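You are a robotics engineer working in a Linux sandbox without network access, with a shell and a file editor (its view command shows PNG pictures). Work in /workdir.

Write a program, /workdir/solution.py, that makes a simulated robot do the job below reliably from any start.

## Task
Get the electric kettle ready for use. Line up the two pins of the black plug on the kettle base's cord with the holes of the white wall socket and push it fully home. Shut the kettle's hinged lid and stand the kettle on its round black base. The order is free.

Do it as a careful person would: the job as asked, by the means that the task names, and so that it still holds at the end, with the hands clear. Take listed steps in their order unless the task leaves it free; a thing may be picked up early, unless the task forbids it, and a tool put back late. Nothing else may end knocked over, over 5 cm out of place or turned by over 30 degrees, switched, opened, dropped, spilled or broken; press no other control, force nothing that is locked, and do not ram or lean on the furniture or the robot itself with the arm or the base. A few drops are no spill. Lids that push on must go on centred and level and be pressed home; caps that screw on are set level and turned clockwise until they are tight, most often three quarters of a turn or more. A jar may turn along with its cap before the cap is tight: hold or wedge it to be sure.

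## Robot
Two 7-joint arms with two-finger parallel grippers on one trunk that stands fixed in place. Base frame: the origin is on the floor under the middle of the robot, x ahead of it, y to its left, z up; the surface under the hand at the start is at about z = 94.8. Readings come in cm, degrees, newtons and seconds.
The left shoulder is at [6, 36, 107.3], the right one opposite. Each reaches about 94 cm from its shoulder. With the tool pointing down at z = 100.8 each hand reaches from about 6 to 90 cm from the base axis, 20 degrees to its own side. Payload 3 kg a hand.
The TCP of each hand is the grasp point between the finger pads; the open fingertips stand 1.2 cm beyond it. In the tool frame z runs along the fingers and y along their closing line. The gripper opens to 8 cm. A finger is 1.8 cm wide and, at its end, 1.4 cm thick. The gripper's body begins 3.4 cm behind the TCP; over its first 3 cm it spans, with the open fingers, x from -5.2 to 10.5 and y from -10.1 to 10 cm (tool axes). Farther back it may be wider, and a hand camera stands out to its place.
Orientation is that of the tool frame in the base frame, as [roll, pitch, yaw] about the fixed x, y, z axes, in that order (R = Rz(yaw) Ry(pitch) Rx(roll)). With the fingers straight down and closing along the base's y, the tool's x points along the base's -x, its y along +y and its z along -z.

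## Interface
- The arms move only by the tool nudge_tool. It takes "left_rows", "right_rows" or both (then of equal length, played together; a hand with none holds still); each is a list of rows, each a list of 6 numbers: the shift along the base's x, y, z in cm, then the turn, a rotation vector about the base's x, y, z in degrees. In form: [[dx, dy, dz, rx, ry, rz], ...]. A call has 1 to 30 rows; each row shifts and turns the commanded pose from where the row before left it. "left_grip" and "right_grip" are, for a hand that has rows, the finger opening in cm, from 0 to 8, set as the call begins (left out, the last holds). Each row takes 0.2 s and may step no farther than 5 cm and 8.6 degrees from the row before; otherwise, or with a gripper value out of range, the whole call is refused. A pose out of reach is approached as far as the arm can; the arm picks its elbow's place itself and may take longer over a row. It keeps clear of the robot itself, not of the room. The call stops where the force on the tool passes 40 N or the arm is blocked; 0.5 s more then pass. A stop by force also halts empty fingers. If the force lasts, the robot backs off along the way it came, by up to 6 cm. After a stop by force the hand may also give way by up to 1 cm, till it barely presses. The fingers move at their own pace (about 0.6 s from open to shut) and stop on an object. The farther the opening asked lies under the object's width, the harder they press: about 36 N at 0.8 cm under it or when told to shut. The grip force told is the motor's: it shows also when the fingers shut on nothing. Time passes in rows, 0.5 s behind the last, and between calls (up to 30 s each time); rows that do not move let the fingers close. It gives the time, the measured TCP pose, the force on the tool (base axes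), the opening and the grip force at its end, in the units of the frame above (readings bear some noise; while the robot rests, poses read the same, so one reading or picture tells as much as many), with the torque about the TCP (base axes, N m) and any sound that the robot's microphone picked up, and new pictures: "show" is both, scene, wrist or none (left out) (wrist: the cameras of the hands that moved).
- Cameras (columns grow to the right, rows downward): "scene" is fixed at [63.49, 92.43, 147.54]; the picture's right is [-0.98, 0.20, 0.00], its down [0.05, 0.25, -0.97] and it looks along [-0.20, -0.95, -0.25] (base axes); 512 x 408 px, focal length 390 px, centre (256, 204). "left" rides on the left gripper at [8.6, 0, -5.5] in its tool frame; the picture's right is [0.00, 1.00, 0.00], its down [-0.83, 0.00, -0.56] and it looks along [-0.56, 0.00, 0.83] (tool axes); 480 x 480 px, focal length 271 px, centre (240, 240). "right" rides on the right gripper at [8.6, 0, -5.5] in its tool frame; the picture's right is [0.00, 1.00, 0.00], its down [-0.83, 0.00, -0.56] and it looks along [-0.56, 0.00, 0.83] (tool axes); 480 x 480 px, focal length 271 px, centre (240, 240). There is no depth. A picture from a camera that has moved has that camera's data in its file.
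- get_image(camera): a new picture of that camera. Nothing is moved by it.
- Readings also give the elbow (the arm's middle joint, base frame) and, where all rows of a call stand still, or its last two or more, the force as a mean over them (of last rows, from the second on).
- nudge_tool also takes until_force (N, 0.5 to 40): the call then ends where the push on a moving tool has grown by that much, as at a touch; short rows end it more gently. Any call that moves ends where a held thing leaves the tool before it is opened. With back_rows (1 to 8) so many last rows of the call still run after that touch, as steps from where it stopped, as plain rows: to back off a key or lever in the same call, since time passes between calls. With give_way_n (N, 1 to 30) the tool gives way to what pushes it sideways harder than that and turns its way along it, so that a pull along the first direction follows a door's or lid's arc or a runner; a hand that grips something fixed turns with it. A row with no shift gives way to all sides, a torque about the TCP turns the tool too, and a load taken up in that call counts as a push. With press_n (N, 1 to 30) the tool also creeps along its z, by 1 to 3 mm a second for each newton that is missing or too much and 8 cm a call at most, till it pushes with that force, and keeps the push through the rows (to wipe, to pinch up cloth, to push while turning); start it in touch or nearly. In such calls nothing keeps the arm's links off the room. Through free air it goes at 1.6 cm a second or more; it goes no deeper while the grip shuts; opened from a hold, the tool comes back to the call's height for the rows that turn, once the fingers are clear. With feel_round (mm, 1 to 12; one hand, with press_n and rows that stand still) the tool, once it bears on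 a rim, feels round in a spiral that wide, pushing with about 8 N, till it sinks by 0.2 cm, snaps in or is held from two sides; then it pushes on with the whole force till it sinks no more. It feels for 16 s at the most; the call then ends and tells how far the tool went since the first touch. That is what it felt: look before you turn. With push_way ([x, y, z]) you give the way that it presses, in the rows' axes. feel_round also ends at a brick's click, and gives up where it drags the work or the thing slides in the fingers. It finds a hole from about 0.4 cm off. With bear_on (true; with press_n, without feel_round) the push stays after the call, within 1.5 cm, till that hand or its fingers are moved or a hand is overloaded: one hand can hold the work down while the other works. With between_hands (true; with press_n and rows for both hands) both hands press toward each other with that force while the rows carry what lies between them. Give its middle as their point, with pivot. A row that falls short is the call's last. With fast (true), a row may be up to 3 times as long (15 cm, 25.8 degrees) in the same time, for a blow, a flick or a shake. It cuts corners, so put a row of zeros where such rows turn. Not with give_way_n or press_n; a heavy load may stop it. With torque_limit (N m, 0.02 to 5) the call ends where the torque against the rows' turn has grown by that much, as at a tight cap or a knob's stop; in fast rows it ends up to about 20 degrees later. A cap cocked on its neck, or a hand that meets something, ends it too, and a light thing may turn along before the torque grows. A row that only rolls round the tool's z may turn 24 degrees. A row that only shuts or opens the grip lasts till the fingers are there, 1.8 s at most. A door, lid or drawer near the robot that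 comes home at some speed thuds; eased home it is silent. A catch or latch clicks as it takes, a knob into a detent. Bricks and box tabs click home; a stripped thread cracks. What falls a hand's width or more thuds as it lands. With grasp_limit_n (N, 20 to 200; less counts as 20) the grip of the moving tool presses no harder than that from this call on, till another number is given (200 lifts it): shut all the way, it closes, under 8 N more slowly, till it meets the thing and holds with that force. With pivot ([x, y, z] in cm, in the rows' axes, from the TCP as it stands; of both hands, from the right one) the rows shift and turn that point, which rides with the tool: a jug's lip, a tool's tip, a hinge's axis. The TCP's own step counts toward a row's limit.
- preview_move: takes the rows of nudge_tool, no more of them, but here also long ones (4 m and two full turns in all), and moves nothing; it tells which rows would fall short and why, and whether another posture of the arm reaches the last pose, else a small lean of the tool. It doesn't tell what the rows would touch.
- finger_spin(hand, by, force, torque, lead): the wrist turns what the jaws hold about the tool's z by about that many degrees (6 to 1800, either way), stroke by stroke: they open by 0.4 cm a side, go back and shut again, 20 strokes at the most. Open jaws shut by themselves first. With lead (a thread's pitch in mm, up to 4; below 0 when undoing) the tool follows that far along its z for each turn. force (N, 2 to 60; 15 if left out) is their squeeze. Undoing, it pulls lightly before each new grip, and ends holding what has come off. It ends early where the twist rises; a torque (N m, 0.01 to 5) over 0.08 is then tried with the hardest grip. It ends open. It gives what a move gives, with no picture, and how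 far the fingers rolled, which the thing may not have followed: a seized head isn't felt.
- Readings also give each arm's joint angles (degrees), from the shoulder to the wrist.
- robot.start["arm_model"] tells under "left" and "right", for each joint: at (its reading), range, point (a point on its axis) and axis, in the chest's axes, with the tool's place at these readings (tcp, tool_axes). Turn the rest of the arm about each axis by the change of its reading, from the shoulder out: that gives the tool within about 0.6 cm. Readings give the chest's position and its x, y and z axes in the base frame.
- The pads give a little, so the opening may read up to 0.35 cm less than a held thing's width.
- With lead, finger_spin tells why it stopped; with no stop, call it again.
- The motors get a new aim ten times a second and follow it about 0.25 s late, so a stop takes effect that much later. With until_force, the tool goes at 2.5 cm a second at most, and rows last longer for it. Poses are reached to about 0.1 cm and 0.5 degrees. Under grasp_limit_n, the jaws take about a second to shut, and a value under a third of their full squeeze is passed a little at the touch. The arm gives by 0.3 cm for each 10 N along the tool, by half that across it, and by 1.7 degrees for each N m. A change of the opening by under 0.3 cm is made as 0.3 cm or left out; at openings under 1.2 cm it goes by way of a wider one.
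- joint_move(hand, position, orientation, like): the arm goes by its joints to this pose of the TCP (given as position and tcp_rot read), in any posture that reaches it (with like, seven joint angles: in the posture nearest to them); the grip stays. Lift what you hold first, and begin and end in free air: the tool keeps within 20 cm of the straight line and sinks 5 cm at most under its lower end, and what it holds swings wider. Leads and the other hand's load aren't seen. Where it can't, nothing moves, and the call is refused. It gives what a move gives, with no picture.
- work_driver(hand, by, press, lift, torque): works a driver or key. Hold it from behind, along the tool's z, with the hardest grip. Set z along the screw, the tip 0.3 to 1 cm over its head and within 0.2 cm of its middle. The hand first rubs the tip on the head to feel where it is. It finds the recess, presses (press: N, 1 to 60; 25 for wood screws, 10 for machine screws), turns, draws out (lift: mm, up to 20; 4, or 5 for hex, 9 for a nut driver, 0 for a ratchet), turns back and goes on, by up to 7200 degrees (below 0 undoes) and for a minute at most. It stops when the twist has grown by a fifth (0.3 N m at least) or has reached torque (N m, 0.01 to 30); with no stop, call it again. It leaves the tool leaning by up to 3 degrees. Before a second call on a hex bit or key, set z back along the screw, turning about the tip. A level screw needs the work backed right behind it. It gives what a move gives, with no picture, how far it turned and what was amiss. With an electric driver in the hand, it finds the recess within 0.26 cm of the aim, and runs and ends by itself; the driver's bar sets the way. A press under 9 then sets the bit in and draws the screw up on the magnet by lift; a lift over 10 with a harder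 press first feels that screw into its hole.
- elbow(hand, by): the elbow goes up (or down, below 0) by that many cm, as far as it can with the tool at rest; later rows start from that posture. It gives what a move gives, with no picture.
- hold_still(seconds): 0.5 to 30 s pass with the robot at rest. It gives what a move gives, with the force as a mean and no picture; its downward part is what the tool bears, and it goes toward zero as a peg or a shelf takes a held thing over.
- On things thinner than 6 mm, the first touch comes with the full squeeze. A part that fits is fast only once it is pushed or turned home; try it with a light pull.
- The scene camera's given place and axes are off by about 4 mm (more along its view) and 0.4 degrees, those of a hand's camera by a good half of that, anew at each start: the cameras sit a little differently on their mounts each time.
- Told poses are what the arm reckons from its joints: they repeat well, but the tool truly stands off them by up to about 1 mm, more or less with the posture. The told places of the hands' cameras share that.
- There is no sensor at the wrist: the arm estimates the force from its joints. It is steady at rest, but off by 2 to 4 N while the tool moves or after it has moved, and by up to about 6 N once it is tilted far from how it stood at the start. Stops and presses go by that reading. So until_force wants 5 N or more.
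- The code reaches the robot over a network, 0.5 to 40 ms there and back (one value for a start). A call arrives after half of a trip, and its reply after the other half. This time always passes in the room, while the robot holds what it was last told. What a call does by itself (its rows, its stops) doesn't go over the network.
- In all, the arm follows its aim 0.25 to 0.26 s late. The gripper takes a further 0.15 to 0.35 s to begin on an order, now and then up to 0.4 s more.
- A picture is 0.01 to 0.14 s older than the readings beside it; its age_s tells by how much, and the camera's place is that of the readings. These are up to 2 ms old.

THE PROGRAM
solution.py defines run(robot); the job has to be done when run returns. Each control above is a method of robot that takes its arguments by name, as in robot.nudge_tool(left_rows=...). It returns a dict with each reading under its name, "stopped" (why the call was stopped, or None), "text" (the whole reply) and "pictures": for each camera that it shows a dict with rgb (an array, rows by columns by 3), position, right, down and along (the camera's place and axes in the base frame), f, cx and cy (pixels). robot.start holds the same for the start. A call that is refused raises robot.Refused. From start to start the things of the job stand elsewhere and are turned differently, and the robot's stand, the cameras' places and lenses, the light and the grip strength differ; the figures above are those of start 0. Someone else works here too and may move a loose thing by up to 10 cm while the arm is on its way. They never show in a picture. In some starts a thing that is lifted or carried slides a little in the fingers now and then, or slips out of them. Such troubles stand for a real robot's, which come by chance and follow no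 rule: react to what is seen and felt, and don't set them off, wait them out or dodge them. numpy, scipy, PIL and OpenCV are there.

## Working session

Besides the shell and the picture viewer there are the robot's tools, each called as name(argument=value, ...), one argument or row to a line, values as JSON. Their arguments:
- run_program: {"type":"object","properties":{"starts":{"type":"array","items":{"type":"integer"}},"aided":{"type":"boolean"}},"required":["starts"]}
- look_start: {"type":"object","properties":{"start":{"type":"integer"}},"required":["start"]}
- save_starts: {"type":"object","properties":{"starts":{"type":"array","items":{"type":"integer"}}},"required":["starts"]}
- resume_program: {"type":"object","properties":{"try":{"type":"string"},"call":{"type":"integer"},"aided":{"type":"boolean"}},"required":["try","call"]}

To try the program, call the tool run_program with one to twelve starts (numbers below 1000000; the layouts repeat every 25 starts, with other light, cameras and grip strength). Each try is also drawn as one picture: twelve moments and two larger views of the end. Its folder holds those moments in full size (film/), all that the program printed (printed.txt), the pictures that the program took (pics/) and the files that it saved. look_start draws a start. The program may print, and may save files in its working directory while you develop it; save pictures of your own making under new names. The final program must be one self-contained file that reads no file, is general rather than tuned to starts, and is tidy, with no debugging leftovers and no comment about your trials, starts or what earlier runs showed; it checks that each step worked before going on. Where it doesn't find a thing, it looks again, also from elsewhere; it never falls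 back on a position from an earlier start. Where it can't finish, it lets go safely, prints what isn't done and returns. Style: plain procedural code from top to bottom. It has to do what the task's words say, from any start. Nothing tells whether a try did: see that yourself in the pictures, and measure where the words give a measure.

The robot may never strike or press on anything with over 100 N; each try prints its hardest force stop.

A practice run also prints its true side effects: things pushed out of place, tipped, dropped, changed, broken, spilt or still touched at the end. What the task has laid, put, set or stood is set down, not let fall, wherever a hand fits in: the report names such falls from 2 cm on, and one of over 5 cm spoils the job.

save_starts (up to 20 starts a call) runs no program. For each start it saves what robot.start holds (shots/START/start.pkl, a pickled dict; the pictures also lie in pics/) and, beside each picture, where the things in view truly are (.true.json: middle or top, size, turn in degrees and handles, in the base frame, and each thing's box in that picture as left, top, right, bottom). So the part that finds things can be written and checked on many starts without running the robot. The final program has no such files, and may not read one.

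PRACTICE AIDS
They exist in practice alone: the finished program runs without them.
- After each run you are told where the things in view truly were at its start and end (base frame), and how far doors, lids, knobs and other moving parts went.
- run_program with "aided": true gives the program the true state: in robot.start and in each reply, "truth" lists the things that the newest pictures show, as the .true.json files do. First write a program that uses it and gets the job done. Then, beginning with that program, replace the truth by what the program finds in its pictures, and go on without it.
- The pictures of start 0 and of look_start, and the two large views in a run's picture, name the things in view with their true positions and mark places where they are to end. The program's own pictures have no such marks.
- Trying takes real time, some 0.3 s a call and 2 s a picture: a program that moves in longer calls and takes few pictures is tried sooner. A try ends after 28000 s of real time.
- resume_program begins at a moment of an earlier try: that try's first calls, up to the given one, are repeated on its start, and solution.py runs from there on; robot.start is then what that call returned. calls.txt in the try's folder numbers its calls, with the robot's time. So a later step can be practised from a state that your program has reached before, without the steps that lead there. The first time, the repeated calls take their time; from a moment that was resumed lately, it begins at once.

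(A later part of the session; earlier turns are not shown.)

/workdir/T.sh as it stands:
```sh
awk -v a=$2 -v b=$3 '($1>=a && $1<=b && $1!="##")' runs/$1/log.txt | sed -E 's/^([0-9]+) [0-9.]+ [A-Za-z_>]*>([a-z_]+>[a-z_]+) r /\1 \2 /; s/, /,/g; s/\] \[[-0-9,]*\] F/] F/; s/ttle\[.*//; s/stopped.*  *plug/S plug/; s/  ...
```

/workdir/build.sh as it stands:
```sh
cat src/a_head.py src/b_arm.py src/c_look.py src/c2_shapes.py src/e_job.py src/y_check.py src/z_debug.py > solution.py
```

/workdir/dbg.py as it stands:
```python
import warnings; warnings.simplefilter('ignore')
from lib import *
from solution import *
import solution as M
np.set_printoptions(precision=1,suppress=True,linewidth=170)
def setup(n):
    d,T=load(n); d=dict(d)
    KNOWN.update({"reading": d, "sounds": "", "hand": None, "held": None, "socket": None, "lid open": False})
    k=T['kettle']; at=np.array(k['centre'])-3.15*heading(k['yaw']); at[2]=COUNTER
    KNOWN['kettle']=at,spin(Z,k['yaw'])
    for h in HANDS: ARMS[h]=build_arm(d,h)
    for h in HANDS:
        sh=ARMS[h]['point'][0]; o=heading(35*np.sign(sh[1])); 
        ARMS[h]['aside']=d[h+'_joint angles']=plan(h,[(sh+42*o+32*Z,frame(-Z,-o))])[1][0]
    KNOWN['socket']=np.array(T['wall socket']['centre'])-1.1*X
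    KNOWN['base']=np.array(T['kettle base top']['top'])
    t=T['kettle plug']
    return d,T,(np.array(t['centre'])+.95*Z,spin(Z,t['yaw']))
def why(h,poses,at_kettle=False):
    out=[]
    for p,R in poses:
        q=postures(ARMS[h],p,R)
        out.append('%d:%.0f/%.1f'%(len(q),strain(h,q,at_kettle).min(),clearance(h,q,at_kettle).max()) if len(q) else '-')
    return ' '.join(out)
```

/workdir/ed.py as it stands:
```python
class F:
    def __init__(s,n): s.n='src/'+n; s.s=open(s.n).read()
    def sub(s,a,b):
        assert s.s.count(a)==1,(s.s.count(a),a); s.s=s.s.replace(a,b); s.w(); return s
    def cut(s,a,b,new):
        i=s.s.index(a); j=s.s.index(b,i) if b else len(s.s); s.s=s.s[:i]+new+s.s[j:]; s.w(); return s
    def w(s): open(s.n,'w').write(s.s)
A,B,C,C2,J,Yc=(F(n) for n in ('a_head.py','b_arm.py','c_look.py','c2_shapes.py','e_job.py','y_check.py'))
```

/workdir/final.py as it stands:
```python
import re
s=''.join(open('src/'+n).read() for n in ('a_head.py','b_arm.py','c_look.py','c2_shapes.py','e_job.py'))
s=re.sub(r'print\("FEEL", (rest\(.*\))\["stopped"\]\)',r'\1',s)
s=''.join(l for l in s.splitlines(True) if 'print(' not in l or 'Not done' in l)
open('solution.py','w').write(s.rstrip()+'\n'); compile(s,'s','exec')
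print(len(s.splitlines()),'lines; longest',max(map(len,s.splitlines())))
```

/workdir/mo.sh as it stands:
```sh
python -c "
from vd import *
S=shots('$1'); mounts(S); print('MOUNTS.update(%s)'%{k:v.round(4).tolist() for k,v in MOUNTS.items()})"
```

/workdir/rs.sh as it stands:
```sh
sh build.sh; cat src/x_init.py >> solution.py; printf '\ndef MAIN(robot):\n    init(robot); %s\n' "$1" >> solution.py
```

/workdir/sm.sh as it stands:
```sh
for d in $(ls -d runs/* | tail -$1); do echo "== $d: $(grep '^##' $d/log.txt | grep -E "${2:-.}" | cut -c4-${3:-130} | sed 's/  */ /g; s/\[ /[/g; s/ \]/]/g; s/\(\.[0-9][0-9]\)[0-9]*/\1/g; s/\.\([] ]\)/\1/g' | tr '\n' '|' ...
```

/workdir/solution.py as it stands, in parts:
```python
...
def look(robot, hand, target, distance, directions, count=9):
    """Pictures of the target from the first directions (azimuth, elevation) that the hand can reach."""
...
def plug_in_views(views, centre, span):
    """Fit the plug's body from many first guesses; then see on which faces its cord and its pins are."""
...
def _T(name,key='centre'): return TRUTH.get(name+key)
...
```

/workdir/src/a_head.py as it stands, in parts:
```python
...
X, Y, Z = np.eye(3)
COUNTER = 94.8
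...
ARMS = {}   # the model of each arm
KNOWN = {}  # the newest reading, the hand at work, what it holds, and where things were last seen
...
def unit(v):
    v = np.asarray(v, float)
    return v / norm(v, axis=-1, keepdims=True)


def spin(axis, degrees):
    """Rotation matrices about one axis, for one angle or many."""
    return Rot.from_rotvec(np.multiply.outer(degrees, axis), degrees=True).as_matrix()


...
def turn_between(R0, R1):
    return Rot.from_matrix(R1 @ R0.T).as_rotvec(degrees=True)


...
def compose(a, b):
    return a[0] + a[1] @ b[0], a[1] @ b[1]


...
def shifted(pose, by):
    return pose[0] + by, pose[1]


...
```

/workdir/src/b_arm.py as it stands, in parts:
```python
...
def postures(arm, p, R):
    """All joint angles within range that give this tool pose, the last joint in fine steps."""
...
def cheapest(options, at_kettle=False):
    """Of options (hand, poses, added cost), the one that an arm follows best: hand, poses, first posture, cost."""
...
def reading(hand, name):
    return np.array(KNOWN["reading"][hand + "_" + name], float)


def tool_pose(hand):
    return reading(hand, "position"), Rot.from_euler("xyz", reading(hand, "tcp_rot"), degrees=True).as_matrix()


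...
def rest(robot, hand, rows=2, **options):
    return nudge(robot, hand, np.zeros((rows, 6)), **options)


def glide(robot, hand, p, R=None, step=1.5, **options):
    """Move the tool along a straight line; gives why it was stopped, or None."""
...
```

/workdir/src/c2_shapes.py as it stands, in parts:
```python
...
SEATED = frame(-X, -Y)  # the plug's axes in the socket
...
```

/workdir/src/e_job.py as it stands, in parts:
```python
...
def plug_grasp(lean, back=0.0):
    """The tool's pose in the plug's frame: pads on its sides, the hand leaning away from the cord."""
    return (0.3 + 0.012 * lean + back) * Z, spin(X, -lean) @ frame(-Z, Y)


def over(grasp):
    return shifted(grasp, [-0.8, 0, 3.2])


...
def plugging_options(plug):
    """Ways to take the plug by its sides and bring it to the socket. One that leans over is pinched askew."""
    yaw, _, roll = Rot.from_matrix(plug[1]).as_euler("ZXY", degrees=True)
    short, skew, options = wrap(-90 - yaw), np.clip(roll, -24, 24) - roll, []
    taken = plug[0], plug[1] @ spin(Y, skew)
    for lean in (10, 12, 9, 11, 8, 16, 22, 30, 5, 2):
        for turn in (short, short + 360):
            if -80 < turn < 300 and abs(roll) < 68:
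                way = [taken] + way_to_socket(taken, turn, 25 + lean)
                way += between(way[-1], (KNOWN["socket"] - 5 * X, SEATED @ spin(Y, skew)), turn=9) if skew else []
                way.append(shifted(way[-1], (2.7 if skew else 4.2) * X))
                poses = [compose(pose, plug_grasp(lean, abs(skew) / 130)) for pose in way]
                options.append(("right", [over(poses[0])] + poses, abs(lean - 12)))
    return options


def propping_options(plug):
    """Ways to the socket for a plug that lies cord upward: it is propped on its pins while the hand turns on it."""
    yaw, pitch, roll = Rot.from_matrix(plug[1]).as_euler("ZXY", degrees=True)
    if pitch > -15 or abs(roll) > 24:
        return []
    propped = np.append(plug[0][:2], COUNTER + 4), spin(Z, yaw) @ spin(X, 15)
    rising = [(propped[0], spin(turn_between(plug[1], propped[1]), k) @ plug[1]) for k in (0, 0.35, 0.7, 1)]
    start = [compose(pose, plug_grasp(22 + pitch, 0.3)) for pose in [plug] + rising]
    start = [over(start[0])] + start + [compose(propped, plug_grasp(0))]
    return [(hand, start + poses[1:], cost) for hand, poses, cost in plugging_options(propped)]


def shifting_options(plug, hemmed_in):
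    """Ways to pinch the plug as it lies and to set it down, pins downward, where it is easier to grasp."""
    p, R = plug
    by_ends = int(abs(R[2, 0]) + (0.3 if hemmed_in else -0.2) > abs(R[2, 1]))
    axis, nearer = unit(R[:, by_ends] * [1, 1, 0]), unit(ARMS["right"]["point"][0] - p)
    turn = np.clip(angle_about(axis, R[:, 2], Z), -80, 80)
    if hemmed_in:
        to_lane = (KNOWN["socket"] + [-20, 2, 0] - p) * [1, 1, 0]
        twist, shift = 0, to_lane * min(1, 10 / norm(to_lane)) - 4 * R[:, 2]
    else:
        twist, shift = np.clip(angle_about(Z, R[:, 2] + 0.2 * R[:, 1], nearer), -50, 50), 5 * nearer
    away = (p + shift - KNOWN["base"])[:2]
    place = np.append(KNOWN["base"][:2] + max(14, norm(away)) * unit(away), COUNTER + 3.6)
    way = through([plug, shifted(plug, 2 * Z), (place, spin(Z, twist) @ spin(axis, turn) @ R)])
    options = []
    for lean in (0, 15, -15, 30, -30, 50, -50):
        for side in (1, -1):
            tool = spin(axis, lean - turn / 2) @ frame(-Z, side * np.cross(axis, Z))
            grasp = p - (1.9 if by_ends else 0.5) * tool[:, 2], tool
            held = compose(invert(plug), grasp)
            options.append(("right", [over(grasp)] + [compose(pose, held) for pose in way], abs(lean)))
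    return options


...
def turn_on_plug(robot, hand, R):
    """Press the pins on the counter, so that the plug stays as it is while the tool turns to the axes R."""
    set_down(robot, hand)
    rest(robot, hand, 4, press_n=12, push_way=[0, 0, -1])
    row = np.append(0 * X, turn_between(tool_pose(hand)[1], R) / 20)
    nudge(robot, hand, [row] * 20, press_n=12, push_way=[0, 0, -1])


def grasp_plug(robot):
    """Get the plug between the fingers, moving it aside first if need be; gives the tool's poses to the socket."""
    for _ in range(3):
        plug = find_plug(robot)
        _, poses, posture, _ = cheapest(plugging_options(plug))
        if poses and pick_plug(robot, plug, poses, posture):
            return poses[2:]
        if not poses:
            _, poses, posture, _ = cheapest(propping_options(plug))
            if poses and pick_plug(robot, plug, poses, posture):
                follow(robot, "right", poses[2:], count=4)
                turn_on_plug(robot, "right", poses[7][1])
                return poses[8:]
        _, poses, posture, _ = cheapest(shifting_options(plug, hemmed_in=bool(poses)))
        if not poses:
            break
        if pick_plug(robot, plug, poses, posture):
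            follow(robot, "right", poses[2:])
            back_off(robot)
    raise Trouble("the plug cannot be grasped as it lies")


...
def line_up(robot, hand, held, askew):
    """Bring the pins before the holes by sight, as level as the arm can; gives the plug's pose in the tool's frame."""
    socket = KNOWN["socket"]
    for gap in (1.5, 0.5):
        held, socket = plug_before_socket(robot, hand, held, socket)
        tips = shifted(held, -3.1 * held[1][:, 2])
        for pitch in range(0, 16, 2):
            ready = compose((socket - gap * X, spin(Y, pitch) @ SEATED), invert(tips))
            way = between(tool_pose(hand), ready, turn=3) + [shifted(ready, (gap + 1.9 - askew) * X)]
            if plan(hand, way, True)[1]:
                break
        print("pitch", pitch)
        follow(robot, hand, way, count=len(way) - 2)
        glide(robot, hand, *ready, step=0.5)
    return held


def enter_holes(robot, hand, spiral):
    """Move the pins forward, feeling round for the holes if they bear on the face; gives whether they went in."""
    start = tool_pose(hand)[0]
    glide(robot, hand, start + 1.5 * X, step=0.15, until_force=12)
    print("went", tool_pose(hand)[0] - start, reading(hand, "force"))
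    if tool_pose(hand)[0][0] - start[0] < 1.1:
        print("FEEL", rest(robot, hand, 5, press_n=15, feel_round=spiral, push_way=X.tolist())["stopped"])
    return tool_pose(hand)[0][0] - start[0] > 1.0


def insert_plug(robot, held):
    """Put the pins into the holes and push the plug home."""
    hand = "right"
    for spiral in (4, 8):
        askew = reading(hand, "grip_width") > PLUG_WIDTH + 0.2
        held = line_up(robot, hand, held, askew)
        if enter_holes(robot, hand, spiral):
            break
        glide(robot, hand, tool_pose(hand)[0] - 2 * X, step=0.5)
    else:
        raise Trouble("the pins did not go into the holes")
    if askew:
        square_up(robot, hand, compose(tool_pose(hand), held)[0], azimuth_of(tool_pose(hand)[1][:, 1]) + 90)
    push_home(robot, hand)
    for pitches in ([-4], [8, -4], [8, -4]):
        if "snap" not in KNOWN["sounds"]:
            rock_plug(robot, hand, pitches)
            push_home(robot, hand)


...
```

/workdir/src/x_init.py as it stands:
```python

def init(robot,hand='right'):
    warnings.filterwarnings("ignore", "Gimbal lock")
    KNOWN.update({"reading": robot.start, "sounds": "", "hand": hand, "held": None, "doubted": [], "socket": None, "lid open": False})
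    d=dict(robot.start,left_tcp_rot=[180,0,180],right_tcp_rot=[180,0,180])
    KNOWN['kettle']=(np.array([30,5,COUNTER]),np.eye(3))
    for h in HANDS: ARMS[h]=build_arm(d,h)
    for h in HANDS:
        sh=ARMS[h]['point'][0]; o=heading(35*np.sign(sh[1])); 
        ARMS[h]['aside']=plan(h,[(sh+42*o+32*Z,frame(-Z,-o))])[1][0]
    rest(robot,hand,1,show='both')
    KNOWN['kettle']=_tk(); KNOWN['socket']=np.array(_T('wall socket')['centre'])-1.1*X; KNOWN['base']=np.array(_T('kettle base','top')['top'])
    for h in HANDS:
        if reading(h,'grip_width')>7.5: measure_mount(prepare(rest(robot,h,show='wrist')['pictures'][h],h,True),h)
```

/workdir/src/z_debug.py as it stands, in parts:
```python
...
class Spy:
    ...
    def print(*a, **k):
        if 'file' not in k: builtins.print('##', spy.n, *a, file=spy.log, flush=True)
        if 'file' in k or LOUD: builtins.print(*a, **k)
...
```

```bash
cd /workdir && cat > /tmp/e.py <<'E'
from ed import *
J.cut('def propping_options','def shifting_options','''def propping_options(plug):
    """Ways to the socket for a plug that lies cord upward: it is propped on its pins while the hand turns on it.

    The first seven poses lead to the propped plug, the next three turn the hand.
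    """
    (p, R), options = plug, []
    yaw, pitch, roll = Rot.from_matrix(R).as_euler("ZXY", degrees=True)
    for tilt in (15, 5) if pitch < -15 and abs(roll) < 24 else ():
        place = p + 4 * unit(ARMS["right"]["point"][0] - p)
        propped = np.append(place[:2], COUNTER + 4), spin(Z, yaw) @ spin(X, tilt)
        rising = [((1 - k) * (p + 2 * Z) + k * propped[0], spin(turn_between(R, propped[1]), k) @ R)
                  for k in np.linspace(0, 1, 5)]
        start = [compose(pose, plug_grasp(22 + pitch, 0.3)) for pose in [plug] + rising]
        start = [over(start[0])] + start + [compose(propped, plug_grasp(lean)) for lean in (-10, 3)]
        options += [(hand, start + poses[1:], cost + 30 - 2 * tilt) for hand, poses, cost in plugging_options(propped)]
    return options


''')
J.sub('''count=4)
                turn_on_plug(robot, "right", poses[7][1])
                return poses[8:]''','''count=5)
                turn_on_plug(robot, "right", poses[9][1])
                return poses[10:]''')
J.sub('''    for lean in (10, 12, 9, 11, 8, 16, 22, 30, 5, 2):
''','''    for lean in (10, 12, 9, 11, 8, 16, 19, 22, 30, 5, 2):
        flatter = compose((KNOWN["socket"] - 4 * X, SEATED), plug_grasp(lean - 7))
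        cost = abs(lean - 12) + (0 if len(postures(ARMS["right"], *flatter)) else 15)
''').sub("[over(poses[0])] + poses, abs(lean - 12)))","[over(poses[0])] + poses, cost))")
J.sub("tips = shifted(held, -3.1 * held[1][:, 2])","tips = shifted(held, held[1] @ [0, -0.1, -3.1])")
J.cut('def enter_holes','def insert_plug','''def enter_holes(robot, hand, held, spiral):
    """Move the pins forward, feeling round for the holes if they bear on the face; gives whether they went in.

    If they point downward, the hand sinks once their tips are in, which levels the plug in the fingers.
    """
    start, R = tool_pose(hand)
    sink = 3.3 * (R @ held[1])[2, 2] * Z
    if not glide(robot, hand, start + 0.8 * X, step=0.15, until_force=9):
        glide(robot, hand, start + 1.5 * X - sink, step=0.15, until_force=12)
    print("went", tool_pose(hand)[0] - start, reading(hand, "force"))
    felt = ""
    if tool_pose(hand)[0][0] - start[0] < 1.1:
        felt = rest(robot, hand, 5, press_n=15, feel_round=spiral, push_way=X.tolist())["stopped"]
        print("FEEL", tool_pose(hand)[0] - start, felt)
    return "it sank" in str(felt) or tool_pose(hand)[0][0] - start[0] > 1.0


''')
J.sub("if enter_holes(robot, hand, spiral)","if enter_holes(robot, hand, held, spiral)")
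E
PYTHONPATH=. python /tmp/e.py; sed -i '/FEEL/d' final.py; sh build.sh; python - <<'E'
import dbg,time
from dbg import *
for n in range(25):
    if n==21: continue
    d,T,plug=setup(n); h,poses,q,c=cheapest(plugging_options(plug))
    print(n,poses and (round(np.degrees(np.arcsin(-poses[-1][1][2,2]))),round(c)),end=' | ')
print()
for n,p in ((20,[73,-34,97.1]),(20,[69,-32,97.1]),(24,[74,-15,97.1]),(19,[78,-27,97.1])):
  setup(n); t=time.time()
  for yaw in range(0,360,45):
    h,poses,q,c=cheapest(propping_options((np.array(p),spin(Z,yaw)@spin(X,-45)))); print(yaw,np.round(c),end=' | ')
  print(time.time()-t)
E
```

```text
0 (9, 80) | 1 (11, 77) | 2 (22, 209) | 3 (11, 80) | 4 (11, 104) | 5 (2, 354) | 6 (11, 76) | 7 (11, 81) | 8 (9, 83) | 9 (11, 83) | 10 (11, 66) | 11 (11, 123) | 12 (11, 66) | 13 (11, 77) | 14 (10, 119) | 15 (11, 67) | 16 (9, 83) | 17 (11, 65) | 18 (11, 63) | 19 (22, 200) | 20 (19, 136) | 22 (2, 102) | 23 (11, 62) | 24 (11, 89) | 
0 162.0 | 45 150.0 | 90 173.0 | 135 136.0 | 180 111.0 | 225 129.0 | 270 163.0 | 315 174.0 | 21.175853967666626
0 170.0 | 45 149.0 | 90 159.0 | 135 141.0 | 180 118.0 | 225 131.0 | 270 145.0 | 315 175.0 | 19.878340005874634
0 186.0 | 45 121.0 | 90 158.0 | 135 148.0 | 180 100.0 | 225 98.0 | 270 inf | 315 181.0 | 20.533008813858032
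0 187.0 | 45 184.0 | 90 882.0 | 135 162.0 | 180 106.0 | 225 142.0 | 270 inf | 315 inf | 14.809534549713135
```

```bash
cd /workdir && sh rs.sh "$(sh mo.sh 039_start620); KNOWN['held']='plug'; insert_plug(robot, compose(invert(tool_pose('right')), (KNOWN['socket']-5*X, SEATED))); release(robot,'right',8); glide(robot,'right',tool_pose('right')[0]-6*X+Z); plug_gap(robot)"
```

```text
(no output)
```

resume_program(
  try="039_start620",
  call=93,
  aided=true,
)

```text
start 620: the program ran to its end; ended at 173 s after 1 calls; force stops 0; side effects: kettle base plug is still touched; picture: runs/043_start620/film.png
truly, at the start (base frame, cm): kettle plug middle [71.7, -30.9, 96.9], turned 12.0 degrees; wall socket middle [95.2, -31.5, 103.6], turned -90.0 degrees; kettle lid middle [33.6, 9.9, 120.4], turned to 81.8 degrees (shut 0.0, open 82.0); kettle middle [32.5, 8.1, 104.6], turned 58.0 degrees; kettle base top [83.3, -17.0, 96.5], turned -169.0 degrees
truly, at the end (base frame, cm): kettle plug middle [90.4, -31.4, 103.2], turned -91.0 degrees; wall socket middle [95.2, -31.5, 103.6], turned -90.0 degrees; kettle lid middle [30.9, 5.7, 114.7], turned to -0.0 degrees (shut 0.0, open 82.0); kettle middle [32.5, 8.1, 104.6], turned 57.0 degrees; kettle base cord middle [82.3, -29.7, 96.8]; teacup middle [102.0, -37.0, 113.1], turned -40.0 degrees; kettle base middle [82.4, -17.2, 95.9], turned -160.0 degrees; teacup middle [102.0, -24.5, 113.1], turned -50.0 degrees; kitchen scale middle [80.0, -45.0, 95.7], turned -90.0 degrees; dish cloth middle [58.2, -37.2, 94.9], its own corners [[47.8, -26.3, 95.1], [47.2, -47.0, 94.9], [68.1, -47.7, 94.9], [68.6, -27.0, 94.9]], 100% lying open; funnel middle [85.0, 3.0, 101.0], turned -90.0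 degrees; breaded croquette middle [57.4, -7.6, 96.2]; light switch rocker middle [93.4, -57.0, 134.3], turned to 7.0 degrees (shut -7.0, open 7.0); steel pan middle [56.5, -5.0, 96.8], turned -90.0 degrees; breaded croquette middle [56.6, -2.3, 96.2]; sponge middle [52.0, 59.0, 96.4]
truly, parts that move: kettle lid turns from 0 (shut) to 82 (open) degrees: 81.8 at the start, -0 to 81.8 on the way, -0 at the end; light switch rocker turns from -7 (shut) to 7 (open) degrees: 7 at the start, 7 to 7 on the way, 7 at the end
CRASH
```

```bash
cd /workdir && sh sm.sh 1 . 160; sh T.sh $(ls runs | tail -1) 11 22; sh rs.sh "$(sh mo.sh 039_start620); print(attempt(robot,fetch_plug,1)); plug_gap(robot)"; cat > quick.py <<'E'
def find_plug(robot):
    c=np.array(_T('kettle plug')['centre'])
    rest(robot,'right',1,grip=8)
    return plug_in_views(look(robot,'right',c,19,[(190,88),(130,50),(185,42),(245,50)],4),c,(3,3))[1]
E
cat quick.py >> solution.py
```

```text
== runs/043_start620: 1 Traceback (most recent call last):|
```

resume_program(
  try="039_start620",
  call=153,
  aided=true,
)

```text
start 620: the program ran to its end; ended at 468 s after 105 calls; force stops 0; side effects: none; picture: runs/044_start620/film.png
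truly, at the start (base frame, cm): kettle plug middle [71.7, -30.9, 96.9], turned 12.0 degrees; wall socket middle [95.2, -31.5, 103.6], turned -90.0 degrees; kettle lid middle [33.6, 9.9, 120.4], turned to 81.8 degrees (shut 0.0, open 82.0); kettle middle [32.5, 8.1, 104.6], turned 58.0 degrees; kettle base top [83.3, -17.0, 96.5], turned -169.0 degrees
truly, at the end (base frame, cm): kettle plug middle [74.8, -31.2, 96.6], turned 178.0 degrees; wall socket middle [95.2, -31.5, 103.6], turned -90.0 degrees; kettle middle [32.5, 8.1, 104.6], turned 57.0 degrees; kettle base top [82.6, -15.6, 96.5], turned 169.0 degrees; teacup middle [102.0, -24.5, 113.1], turned -50.0 degrees; teacup middle [102.0, -37.0, 113.1], turned -40.0 degrees; kettle base cord middle [73.0, -26.1, 98.3]; kettle base middle [82.6, -15.6, 95.9], turned 169.0 degrees; kitchen scale middle [80.0, -45.0, 95.7], turned -90.0 degrees; tumbler middle [113.0, -30.0, 114.6], turned -90.0 degrees; tumbler middle [113.0, -20.5, 114.6], turned -90.0 degrees; funnel middle [85.0, 3.0, 101.0], turned -90.0 degrees; dish cloth middle [58.2, -37.2, 94.9], its own corners [[47.8, -26.3, 95.1], [47.2, -47.0, 94.9], [68.1, -47.7, 94.9], [68.6, -27.0, 94.9]], 100% lying open; breaded croquette middle [56.5, -13.0, 96.2]; breaded croquette middle [57.4, -7.6, 96.2]; light switch rocker middle [93.4, -57.0, 134.3], turned to 7.0 degrees (shut -7.0, open 7.0)
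truly, parts that move: kettle lid turns from 0 (shut) to 82 (open) degrees: 81.8 at the start, -0 to 81.8 on the way, -0 at the end; kitchen scale tare button slides from 0 (shut) to 2 (open) mm: -0 at the start, -0 to -0 on the way, -0 at the end; light switch rocker turns from -7 (shut) to 7 (open) degrees: 7 at the start, 7 to 7 on the way, 7 at the end
```

```bash
cd /workdir && sh sm.sh 1 . 160; r=$(ls runs | tail -1); n=$(grep -m1 turn_on_plug runs/$r/log.txt | cut -d' ' -f1); sh T.sh $r $((n-7)) $((n+5))
```

```text
== runs/044_start620: 13 plug total [0.71 0.63] up [0.02 -0.73 0.68]|13 E plug 0.71 [-0.7 0.2 -0.1] [-47 -1 0] 45|53 plug total [0.89 0.66] up [-0.05 -0.73 0.69]|53 E plug 0.89 [-0.5 -0.4 -0.1] [-47 2 1] 44|82 plug_before_socket 0.25 0.99 [0.06 0.07 -0.24]|95 TROUBLE fetch_plug the plug is not where it was expected|98 the plug is not where it was expected|105 plug_gap 0.09 [-1.42 -0.05 -0.11] [-0.58 -4.78 -1.16]|
58 reach>glide [78.16,-33.06,97.48] F [0.2,-0.9,1.5] w 4.4   plug[78.9,-32.5,96.4]/132.0/44 
59 pick_plug>take [78.18,-33.06,97.45] F [0.9,-1.3,-0.8] w 3.55   plug[78.9,-32.5,96.4]/132.0/44 
60 follow>tp [78.2,-32.99,99.46] F [-0.5,-1.6,-0.4] w 3.55   plug[78.9,-32.4,98.4]/132.0/45 
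61 follow>tp [77.34,-33.06,99.39] F [2.5,-2.0,-1.6] w 3.55   plug[77.9,-32.6,98.2]/133.0/32 
62 follow>tp [76.38,-33.07,99.4] F [0.8,-1.6,-2.1] w 3.55   plug[76.7,-32.8,98.1]/133.0/19 
63 follow>tp [75.43,-33.04,99.25] F [1.6,1.0,-0.7] w 3.55   plug[75.5,-33.0,97.9]/134.0/6 
64 follow>tp [74.49,-33.07,99.13] F [1.3,-0.5,-0.5] w 3.55   plug[74.3,-33.2,97.8]/135.0/7 
65 set_down>glide [74.48,-33.0,98.31] F [2.0,-0.2,-0.2] w 3.55  S plug[74.4,-33.1,96.9]/135.0/7 
66 grasp_plug>turn_on_plug [74.48,-32.99,98.3] F [-1.6,-0.4,12.4] w 3.55   plug[74.4,-33.1,96.9]/135.0/7 
67 grasp_plug>turn_on_plug [74.43,-33.15,97.38] F [0.2,-2.3,8.4] w 3.55   plug[75.1,-32.5,96.4]/135.0/48 
68 follow>tp [73.78,-33.02,101.94] F [-0.4,-0.2,-3.3] w 3.55   plug[74.5,-32.3,101.0]/135.0/47 
69 follow>tp [74.49,-32.49,102.1] F [-0.5,-1.6,-3.0] w 3.55   plug[75.0,-31.6,101.2]/154.0/52 
70 follow>tp [75.11,-32.0,102.18] F [1.6,-0.3,-0.5] w 3.55   plug[75.4,-31.0,101.3]/173.0/53 
```

```bash
cd /workdir && ls && ls src && wc -l src/* && cat src/x_init.py && cat build.sh rs.sh final.py quick.py
```

```text
L.sh
P.sh
T.sh
a1.py
a2.py
build.sh
cal.py
cal2.py
cal3.py
cal4.py
cal5.py
cal6.py
cal7.py
cal8.py
common.py
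dbg.py
ed.py
fake.py
final.py
force.py
kin.py
lg.sh
lib.py
mkh.py
mkpl.py
mo.sh
old
pics
pl.sh
plan0.py
quick.py
rs.sh
runs
shots
sm.sh
solution.py
src
start0
t1.py
t10.py
t2.py
t3.py
t4.py
t5.py
t6.py
t7.py
t8.py
t9.py
tb.py
th.py
th2.py
th3.py
th4.py
th5.py
tk.py
tp.py
tp2.py
tp3.py
tp4.py
tp5.py
tp6.py
tq.py
tq2.py
tq3.py
v
vd.py
a_head.py
b_arm.py
c2_shapes.py
c_look.py
e_job.py
x_init.py
y_check.py
z_debug.py
  100 src/a_head.py
  293 src/b_arm.py
  311 src/c2_shapes.py
  167 src/c_look.py
  490 src/e_job.py
   14 src/x_init.py
   36 src/y_check.py
   48 src/z_debug.py
 1459 total

def init(robot,hand='right'):
    warnings.filterwarnings("ignore", "Gimbal lock")
    KNOWN.update({"reading": robot.start, "sounds": "", "hand": hand, "held": None, "doubted": [], "socket": None, "lid open": False})
    d=dict(robot.start,left_tcp_rot=[180,0,180],right_tcp_rot=[180,0,180])
    KNOWN['kettle']=(np.array([30,5,COUNTER]),np.eye(3))
    for h in HANDS: ARMS[h]=build_arm(d,h)
    for h in HANDS:
        sh=ARMS[h]['point'][0]; o=heading(35*np.sign(sh[1])); 
        ARMS[h]['aside']=plan(h,[(sh+42*o+32*Z,frame(-Z,-o))])[1][0]
    rest(robot,hand,1,show='both')
    KNOWN['kettle']=_tk(); KNOWN['socket']=np.array(_T('wall socket')['centre'])-1.1*X; KNOWN['base']=np.array(_T('kettle base','top')['top'])
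    for h in HANDS:
        if reading(h,'grip_width')>7.5: measure_mount(prepare(rest(robot,h,show='wrist')['pictures'][h],h,True),h)
cat src/a_head.py src/b_arm.py src/c_look.py src/c2_shapes.py src/e_job.py src/y_check.py src/z_debug.py > solution.py
sh build.sh; cat src/x_init.py >> solution.py; printf '\ndef MAIN(robot):\n    init(robot); %s\n' "$1" >> solution.py
import re
s=''.join(open('src/'+n).read() for n in ('a_head.py','b_arm.py','c_look.py','c2_shapes.py','e_job.py'))
s=''.join(l for l in s.splitlines(True) if 'print(' not in l or 'Not done' in l)
open('solution.py','w').write(s.rstrip()+'\n'); compile(s,'s','exec')
print(len(s.splitlines()),'lines; longest',max(map(len,s.splitlines())))
def find_plug(robot):
    c=np.array(_T('kettle plug')['centre'])
    rest(robot,'right',1,grip=8)
    return plug_in_views(look(robot,'right',c,19,[(190,88),(130,50),(185,42),(245,50)],4),c,(3,3))[1]
```

```bash
cd /workdir && cat src/a_head.py src/b_arm.py
```

```text
"""Get the electric kettle ready: shut its lid, plug in its base, stand it on the base.

Lengths are in cm, angles in degrees, forces in N; places are in the robot's base frame.
A pose is a pair (position, rotation matrix).
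"""
import contextlib
import warnings

import cv2
import numpy as np
from numpy.linalg import norm
from scipy import ndimage
from scipy.spatial.distance import cdist
from scipy.spatial.transform import Rotation as Rot

X, Y, Z = np.eye(3)
COUNTER = 94.8
HANDS = ("right", "left")

ARMS = {}   # the model of each arm
KNOWN = {}  # the newest reading, the hand at work, what it holds, and where things were last seen


class Trouble(Exception):
    """A step has not worked."""


# ---------------------------------------------------------------- geometry

def unit(v):
    v = np.asarray(v, float)
    return v / norm(v, axis=-1, keepdims=True)


def spin(axis, degrees):
    """Rotation matrices about one axis, for one angle or many."""
    return Rot.from_rotvec(np.multiply.outer(degrees, axis), degrees=True).as_matrix()


def apply(R, v):
    return (R @ np.asarray(v)[..., None])[..., 0]


def heading(azimuth, elevation=0.0):
    a, e = np.broadcast_arrays(np.radians(azimuth), np.radians(elevation))
    return np.stack([np.cos(a) * np.cos(e), np.sin(a) * np.cos(e), np.sin(e)], -1)


def azimuth_of(v):
    return np.degrees(np.arctan2(v[1], v[0]))


def wrap(degrees):
    return (degrees + 180) % 360 - 180


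def frame(z, x):
    """Axes with this z, and with x as near to the given one as can be."""
    z = unit(z)
    x = unit(x - z * (x @ z))
    return np.stack([x, np.cross(z, x), z], 1)


def turn_between(R0, R1):
    return Rot.from_matrix(R1 @ R0.T).as_rotvec(degrees=True)


def angle_about(axis, a, b):
    """The turn about axis that takes a toward b."""
    return np.degrees(np.arctan2(np.cross(a, b) @ axis, np.sum(a * b, -1) - (a @ axis) * (b @ axis)))


def compose(a, b):
    return a[0] + a[1] @ b[0], a[1] @ b[1]


def invert(a):
    return -a[1].T @ a[0], a[1].T


def shifted(pose, by):
    return pose[0] + by, pose[1]


def tilt_of(R):
    return np.degrees(np.arccos(min(1, R[2, 2])))


def between(start, end, shift=5.0, turn=15.0):
    """Evenly spaced poses after start, up to and with end."""
    way, twist = end[0] - start[0], turn_between(start[1], end[1])
    count = int(max(norm(way) / shift, norm(twist) / turn)) + 1
    return [(start[0] + k * way, spin(twist, k) @ start[1]) for k in np.arange(1, count + 1) / count]


def through(stations):
    """Closely spaced poses from the first station to the last."""
    return stations[:1] + [pose for a, b in zip(stations, stations[1:]) for pose in between(a, b)]


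# ---------------------------------------------------------------- arm model and planning

def build_arm(start, hand):
    """Joint axes in the base frame, and balls (link, centre, radius) that cover the arm."""
    model = start["arm_model"][hand]
    chest = np.array(start["chest position"])
    point = np.array(model["point"]) + chest
    axis = np.array([unit(a) for a in model["axis"]])
    tcp = np.array(model["tcp"]) + chest
    tool = Rot.from_euler("xyz", start[hand + "_tcp_rot"], degrees=True).as_matrix()
    wrist = point[4]
    fore = axis[4] * np.sign(axis[4] @ (wrist - point[3]))
    balls = [(3, point[0] + k * (point[2] - point[0]), 6.5) for k in (0.4, 0.65, 0.9)]
    balls += [(3, point[3] + k * axis[3], 6.0) for k in (-6, 0, 6)]
    balls += [(4, wrist - k * fore, 6.0) for k in (34, 28, 22)]
    balls += [(5, wrist - k * fore + s * axis[5], r) for k, s, r in
              ((17, 5, 4.5), (12, 8.5, 3.5), (6, 9, 3.5), (0, 8, 5.0), (0, 3.5, 5.2), (0, -1, 5.2))]
    balls += [(6, tcp - k * tool[:, 2], 5.0) for k in (24, 19, 14)]
    balls += [(7, tcp + tool @ [0, k, -6.7], 3.4) for k in (-7.2, -3.6, 0, 3.6, 7.2)]
    balls += [(7, tcp + tool @ [9, 0, -6.5], 2.6), (7, tcp + tool @ [-3.8, 0, -6.5], 2.0)]
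    balls += [(7, tcp + tool @ [0, k, -0.5], 1.7) for k in (-4, 0, 4)]
    link, centre, radius = (np.array(v) for v in zip(*balls))
    return dict(point=point, axis=axis, at=np.array(model["at"]), range=np.array(model["range"]),
                aside=np.array(start[hand + "_joint angles"]), tcp=tcp, tool=tool,
                link=link, centre=centre, radius=radius)


def forward(arm, q):
    """TCP, tool axes and ball centres for each row of joint angles."""
    q = np.atleast_2d(q)
    R, t = np.tile(np.eye(3), (len(q), 1, 1)), np.zeros((len(q), 3))
    balls = np.zeros((len(q), len(arm["link"]), 3))
    for j in range(7):
        E = spin(arm["axis"][j], q[:, j] - arm["at"][j])
        t = t + apply(R, arm["point"][j] - E @ arm["point"][j])
        R = R @ E
        own = arm["link"] == j + 1
        balls[:, own] = apply(R[:, None], arm["centre"][own]) + t[:, None]
    return R @ arm["tcp"] + t, R @ arm["tool"], balls


def two_turns(first, second, a, b, branch):
    """Angles about two crossed axes with spin(first) spin(second) a = b, and where they exist."""
    room = np.sum(a * a, -1) - (b @ first) ** 2 - (a @ second) ** 2
    middle = (np.outer(b @ first, first) + np.outer(a @ second, second)
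              + np.outer(branch * np.sqrt(np.abs(room)), np.cross(first, second)))
    return angle_about(first, middle, b), angle_about(second, a, middle), room >= 0


def postures(arm, p, R):
    """All joint angles within range that give this tool pose, the last joint in fine steps."""
    point, axis, at = arm["point"], arm["axis"], arm["at"]
    low, high = arm["range"].T
    d7 = np.arange(low[6], high[6], 1.5) - at[6]
    G = R @ arm["tool"].T @ spin(axis[6], -d7)
    flange = p + R @ arm["tool"].T @ (point[6] - arm["tcp"])
    to_shoulder = apply(G.transpose(0, 2, 1), point[0] - flange) + point[6] - point[4]
    upper, fore = point[0] - point[3], point[4] - point[3]
    cos = (upper @ upper + fore @ fore - np.sum(to_shoulder ** 2, 1)) / (2 * norm(upper) * norm(fore))
    bent = angle_about(axis[3], upper, fore)
    d4 = np.sign(bent) * np.degrees(np.arccos(np.clip(cos, -1, 1))) - bent
    seen = spin(axis[3], -d4) @ upper - fore
    found = []
    for wrist_branch in (1, -1):
        d5, d6, real = two_turns(axis[4], axis[5], to_shoulder, seen, wrist_branch)
        A = G @ spin(axis[5], -d6) @ spin(axis[4], -d5) @ spin(axis[3], -d4)
        for shoulder_branch in (1, -1):
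            d1, d2, _ = two_turns(axis[0], axis[1], np.tile(axis[2], (len(A), 1)), A @ axis[2], shoulder_branch)
            d3 = angle_about(axis[2], axis[1], spin(axis[1], -d2) @ spin(axis[0], -d1) @ A @ axis[1])
            q = (np.stack([d1, d2, d3, d4, d5, d6, d7], 1) + at - low) % 360 + low
            found.append(q[real & (np.abs(cos) < 1) & np.all((q > low + 3) & (q < high - 3), 1)])
    return np.concatenate(found)


def joints(hand):
    return np.array(KNOWN["reading"][hand + "_joint angles"])


def other_hand(hand):
    return HANDS[hand == "right"]


def clearance(hand, q, at_kettle=False):
    """Least room between the arm and the counter, the wall, the kettle and the rest of the robot."""
    arm = ARMS[hand]
    balls = forward(arm, q)[2]
    near_tool = arm["link"] >= 6
    gap = balls[..., 2] - COUNTER - np.where(near_tool, 0, 3)
    gap[:, -3:] += 3
    if KNOWN["socket"] is not None:
        gap = np.minimum(gap, KNOWN["socket"][0] + 4 * near_tool - balls[..., 0])
    if not at_kettle:
        for out, radius, height in ((0, 8, 32 if KNOWN["lid open"] else 23), (11, 3, 19.5)):
            top = KNOWN["kettle"][0] + KNOWN["kettle"][1] @ [out, 0, height]
            side, up = norm((balls - top)[..., :2], axis=-1) - radius, balls[..., 2] - top[2]
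            gap = np.minimum(gap, np.where((side > 0) & (up > 0), np.hypot(side, up), np.maximum(side, up)))
    other = ARMS[other_hand(hand)]
    others = np.vstack([forward(other, other["aside"])[2][0], other["point"][0]])
    apart = cdist(balls.reshape(-1, 3), others) - np.append(other["radius"], 12)
    gap = np.minimum(gap, apart.min(1).reshape(gap.shape) - 2)
    own = np.minimum(norm(balls - arm["point"][0], axis=-1) - 10, balls[..., 0])
    gap = np.minimum(gap, own + 50 * (arm["link"] < 5))
    return (gap - arm["radius"]).min(1)


def strain(hand, q, at_kettle=False):
    """How poor each posture is: near to things, to a joint's limit or to full stretch."""
    low, high = ARMS[hand]["range"].T
    gap = clearance(hand, q, at_kettle)
    return (2 * np.maximum(0, 5 - gap) ** 2 + 2000 * np.maximum(0, -gap)
            + 0.1 * np.sum(np.maximum(0, 14 - np.minimum(q - low, high - q)) ** 2, 1)
            + 0.15 * np.maximum(0, 42 - q[:, 3]) ** 2 + 0.01 * np.maximum(0, np.abs(q[:, 2]) - 60) ** 2)


def plan(hand, poses, from_here=False, at_kettle=False):
    """The cost and the postures of the best way through the poses; the cost is infinite if there is none."""
    before, cost, steps = joints(hand)[None], np.zeros(1), []
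    for p, R in poses:
        q = postures(ARMS[hand], p, R)
        if not len(q):
            return np.inf, None
        change = cdist(q, before, "sqeuclidean")
        total = cost + (change / 100 + np.maximum(0, change - 50 ** 2) if steps or from_here else change / 2000)
        steps.append((q, total.argmin(1)))
        before, cost = q, total.min(1) + strain(hand, q, at_kettle)
    best, path = cost.argmin(), []
    for q, came_from in reversed(steps):
        path.append(q[best])
        best = came_from[best]
    return (cost.min(), path[::-1]) if cost.min() < 1200 else (np.inf, None)


def cheapest(options, at_kettle=False):
    """Of options (hand, poses, added cost), the one that an arm follows best: hand, poses, first posture, cost."""
    best = None, None, None, np.inf
    for hand, poses, added in options:
        if added < best[3]:
            cost, path = plan(hand, poses, at_kettle=at_kettle)
            if cost + added < best[3]:
                best = hand, poses, path[0], cost + added
    return best


def free_way(hand, goal):
    """Postures that lead through free air to the goal, by a detour if need be."""
    start = joints(hand)
    low, high = ARMS[hand]["range"].T
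    spread = np.linspace(0, 50, 500)[:, None] * np.random.default_rng(0).normal(size=(500, 7))
    vias = np.clip((start + goal) / 2 + spread, low + 8, high - 8)
    k = np.linspace(0, 1, 12)[:, None, None]
    ways = np.concatenate([start + k * (vias - start), vias + k * (goal - vias)])
    gap = clearance(hand, ways.reshape(-1, 7)).reshape(ways.shape[:2])
    tcp = forward(ARMS[hand], ways.reshape(-1, 7))[0].reshape(*gap.shape, 3)
    gap = np.minimum(gap, tcp[..., 2] - COUNTER - 6)
    wanted = np.minimum(4, np.minimum(gap[0] + 0.2 * norm(tcp - tcp[0], axis=-1),
                                      gap[-1] + 0.2 * norm(tcp - tcp[-1], axis=-1)))
    lack = np.maximum(0, wanted - gap - 0.3).max(0)
    best = np.argmin(norm(vias - start, axis=1) + norm(goal - vias, axis=1) + 100 * lack)
    if gap[:, best].min() < min(1, gap[0, 0], gap[-1, 0]) - 0.7:
        raise Trouble("the %s arm has no free way" % hand)
    way = []
    for a, b in ((start, vias[best]), (vias[best], goal)) if best else ((start, goal),):
        way += list(np.linspace(a, b, int(np.max(np.abs(b - a) / [35, 35, 35, 45, 60, 60, 100])) + 2)[1:])
    return way


# ---------------------------------------------------------------- moving

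def note(reply):
    """Keep the readings and sounds of a reply, and notice if the held thing is gone."""
    KNOWN["reading"] = reply
    KNOWN["sounds"] += str(reply.get("heard") or "")
    if KNOWN["held"] and reading(KNOWN["hand"], "grip_width") < 1.5:
        thing, KNOWN["held"] = KNOWN["held"], None
        raise Trouble("the %s has slipped out of the fingers" % thing)
    return reply


def reading(hand, name):
    return np.array(KNOWN["reading"][hand + "_" + name], float)


def tool_pose(hand):
    return reading(hand, "position"), Rot.from_euler("xyz", reading(hand, "tcp_rot"), degrees=True).as_matrix()


def nudge(robot, hand, rows, grip=None, **options):
    options[hand + "_rows"] = np.asarray(rows, float).tolist()
    if grip is not None:
        options[hand + "_grip"] = float(grip)
    return note(robot.nudge_tool(**options))


def rest(robot, hand, rows=2, **options):
    return nudge(robot, hand, np.zeros((rows, 6)), **options)


def glide(robot, hand, p, R=None, step=1.5, **options):
    """Move the tool along a straight line; gives why it was stopped, or None."""
    p0, R0 = tool_pose(hand)
    move = np.append(p - p0, np.zeros(3) if R is None else turn_between(R0, R))
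    count = int(max(norm(move[:3]) / step, norm(move[3:]) / 5)) + 1
    for done in range(0, count, 30):
        stopped = nudge(robot, hand, [move / count] * min(30, count - done), **options)["stopped"]
        if stopped:
            return stopped
    return None


def take_posture(robot, hand, q, splits=2):
    """Move by the joints; a move that is refused is tried in halves."""
    p, R, _ = forward(ARMS[hand], q)
    orientation = Rot.from_matrix(R[0]).as_euler("xyz", degrees=True)
    try:
        note(robot.joint_move(hand=hand, position=p[0].tolist(), orientation=orientation.tolist(), like=q.tolist()))
    except robot.Refused:
        if not splits:
            raise
        for part in ((joints(hand) + q) / 2, q):
            take_posture(robot, hand, part, splits - 1)
    stopped = KNOWN["reading"]["stopped"]
    if stopped and "held thing" not in stopped:
        raise Trouble(stopped)


def travel(robot, hand, goal):
    """Take the arm through free air to a posture, after putting the other one aside."""
    if KNOWN["hand"] == other_hand(hand):
        travel(robot, KNOWN["hand"], ARMS[KNOWN["hand"]]["aside"])
    KNOWN["hand"] = hand
    if np.abs(goal - joints(hand)).max() > 0.1:
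        for q in free_way(hand, goal):
            take_posture(robot, hand, q)


def follow(robot, hand, poses, at_kettle=False, count=None):
    """Lead the tool from where it is through the poses, or through the first count of them."""
    path = plan(hand, poses, True, at_kettle)[1]
    if path is None:
        raise Trouble("the %s arm cannot follow the way" % hand)
    for q in path[:count]:
        take_posture(robot, hand, q)


def put_hands_aside(robot):
    """Hold each hand high up on its own side."""
    for hand in HANDS:
        shoulder = ARMS[hand]["point"][0]
        outward = heading(35 * np.sign(shoulder[1]))
        posture = cheapest([(hand, [(shoulder + 42 * outward + 32 * Z, frame(-Z, -outward))], 0)])[2]
        if posture is None:
            raise Trouble("the %s arm has no room" % hand)
        ARMS[hand]["aside"] = posture
        travel(robot, hand, posture)


def reach(robot, hand, pose):
    """Ease the open fingers up to a thing; gives whether they got there."""
    glide(robot, hand, *pose, step=0.5, until_force=9)
    return norm(tool_pose(hand)[0] - pose[0]) < 0.6


def take(robot, hand, thing, widths):
    """Shut the fingers, and check by their opening that they hold the thing."""
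    rest(robot, hand, 1, grip=0)
    if not min(widths) - 0.35 < reading(hand, "grip_width") < max(widths) + 0.35:
        raise Trouble("the %s is not between the fingers" % thing)
    KNOWN["held"] = thing


def release(robot, hand, opening):
    KNOWN["held"] = None
    rest(robot, hand, 1, grip=opening)


def set_down(robot, hand):
    """Lower the held thing till something bears it."""
    height, force = {"kettle": (14, 12), "plug": (1.5, 7)}[KNOWN["held"]]
    glide(robot, hand, np.append(tool_pose(hand)[0][:2], COUNTER + height), step=0.2, until_force=force)


def back_off(robot):
    """Set down whatever is held, let go of it and lift the hand clear."""
    hand = KNOWN["hand"]
    if KNOWN["held"]:
        with contextlib.suppress(Trouble):
            set_down(robot, hand)
    release(robot, hand, min(8, max(4.8, reading(hand, "grip_width") + 1.2)))
    p, R = tool_pose(hand)
    if p[2] < COUNTER + 30:
        glide(robot, hand, p - 7 * R[:, 2] + 2 * Z, step=0.5, until_force=20)
```

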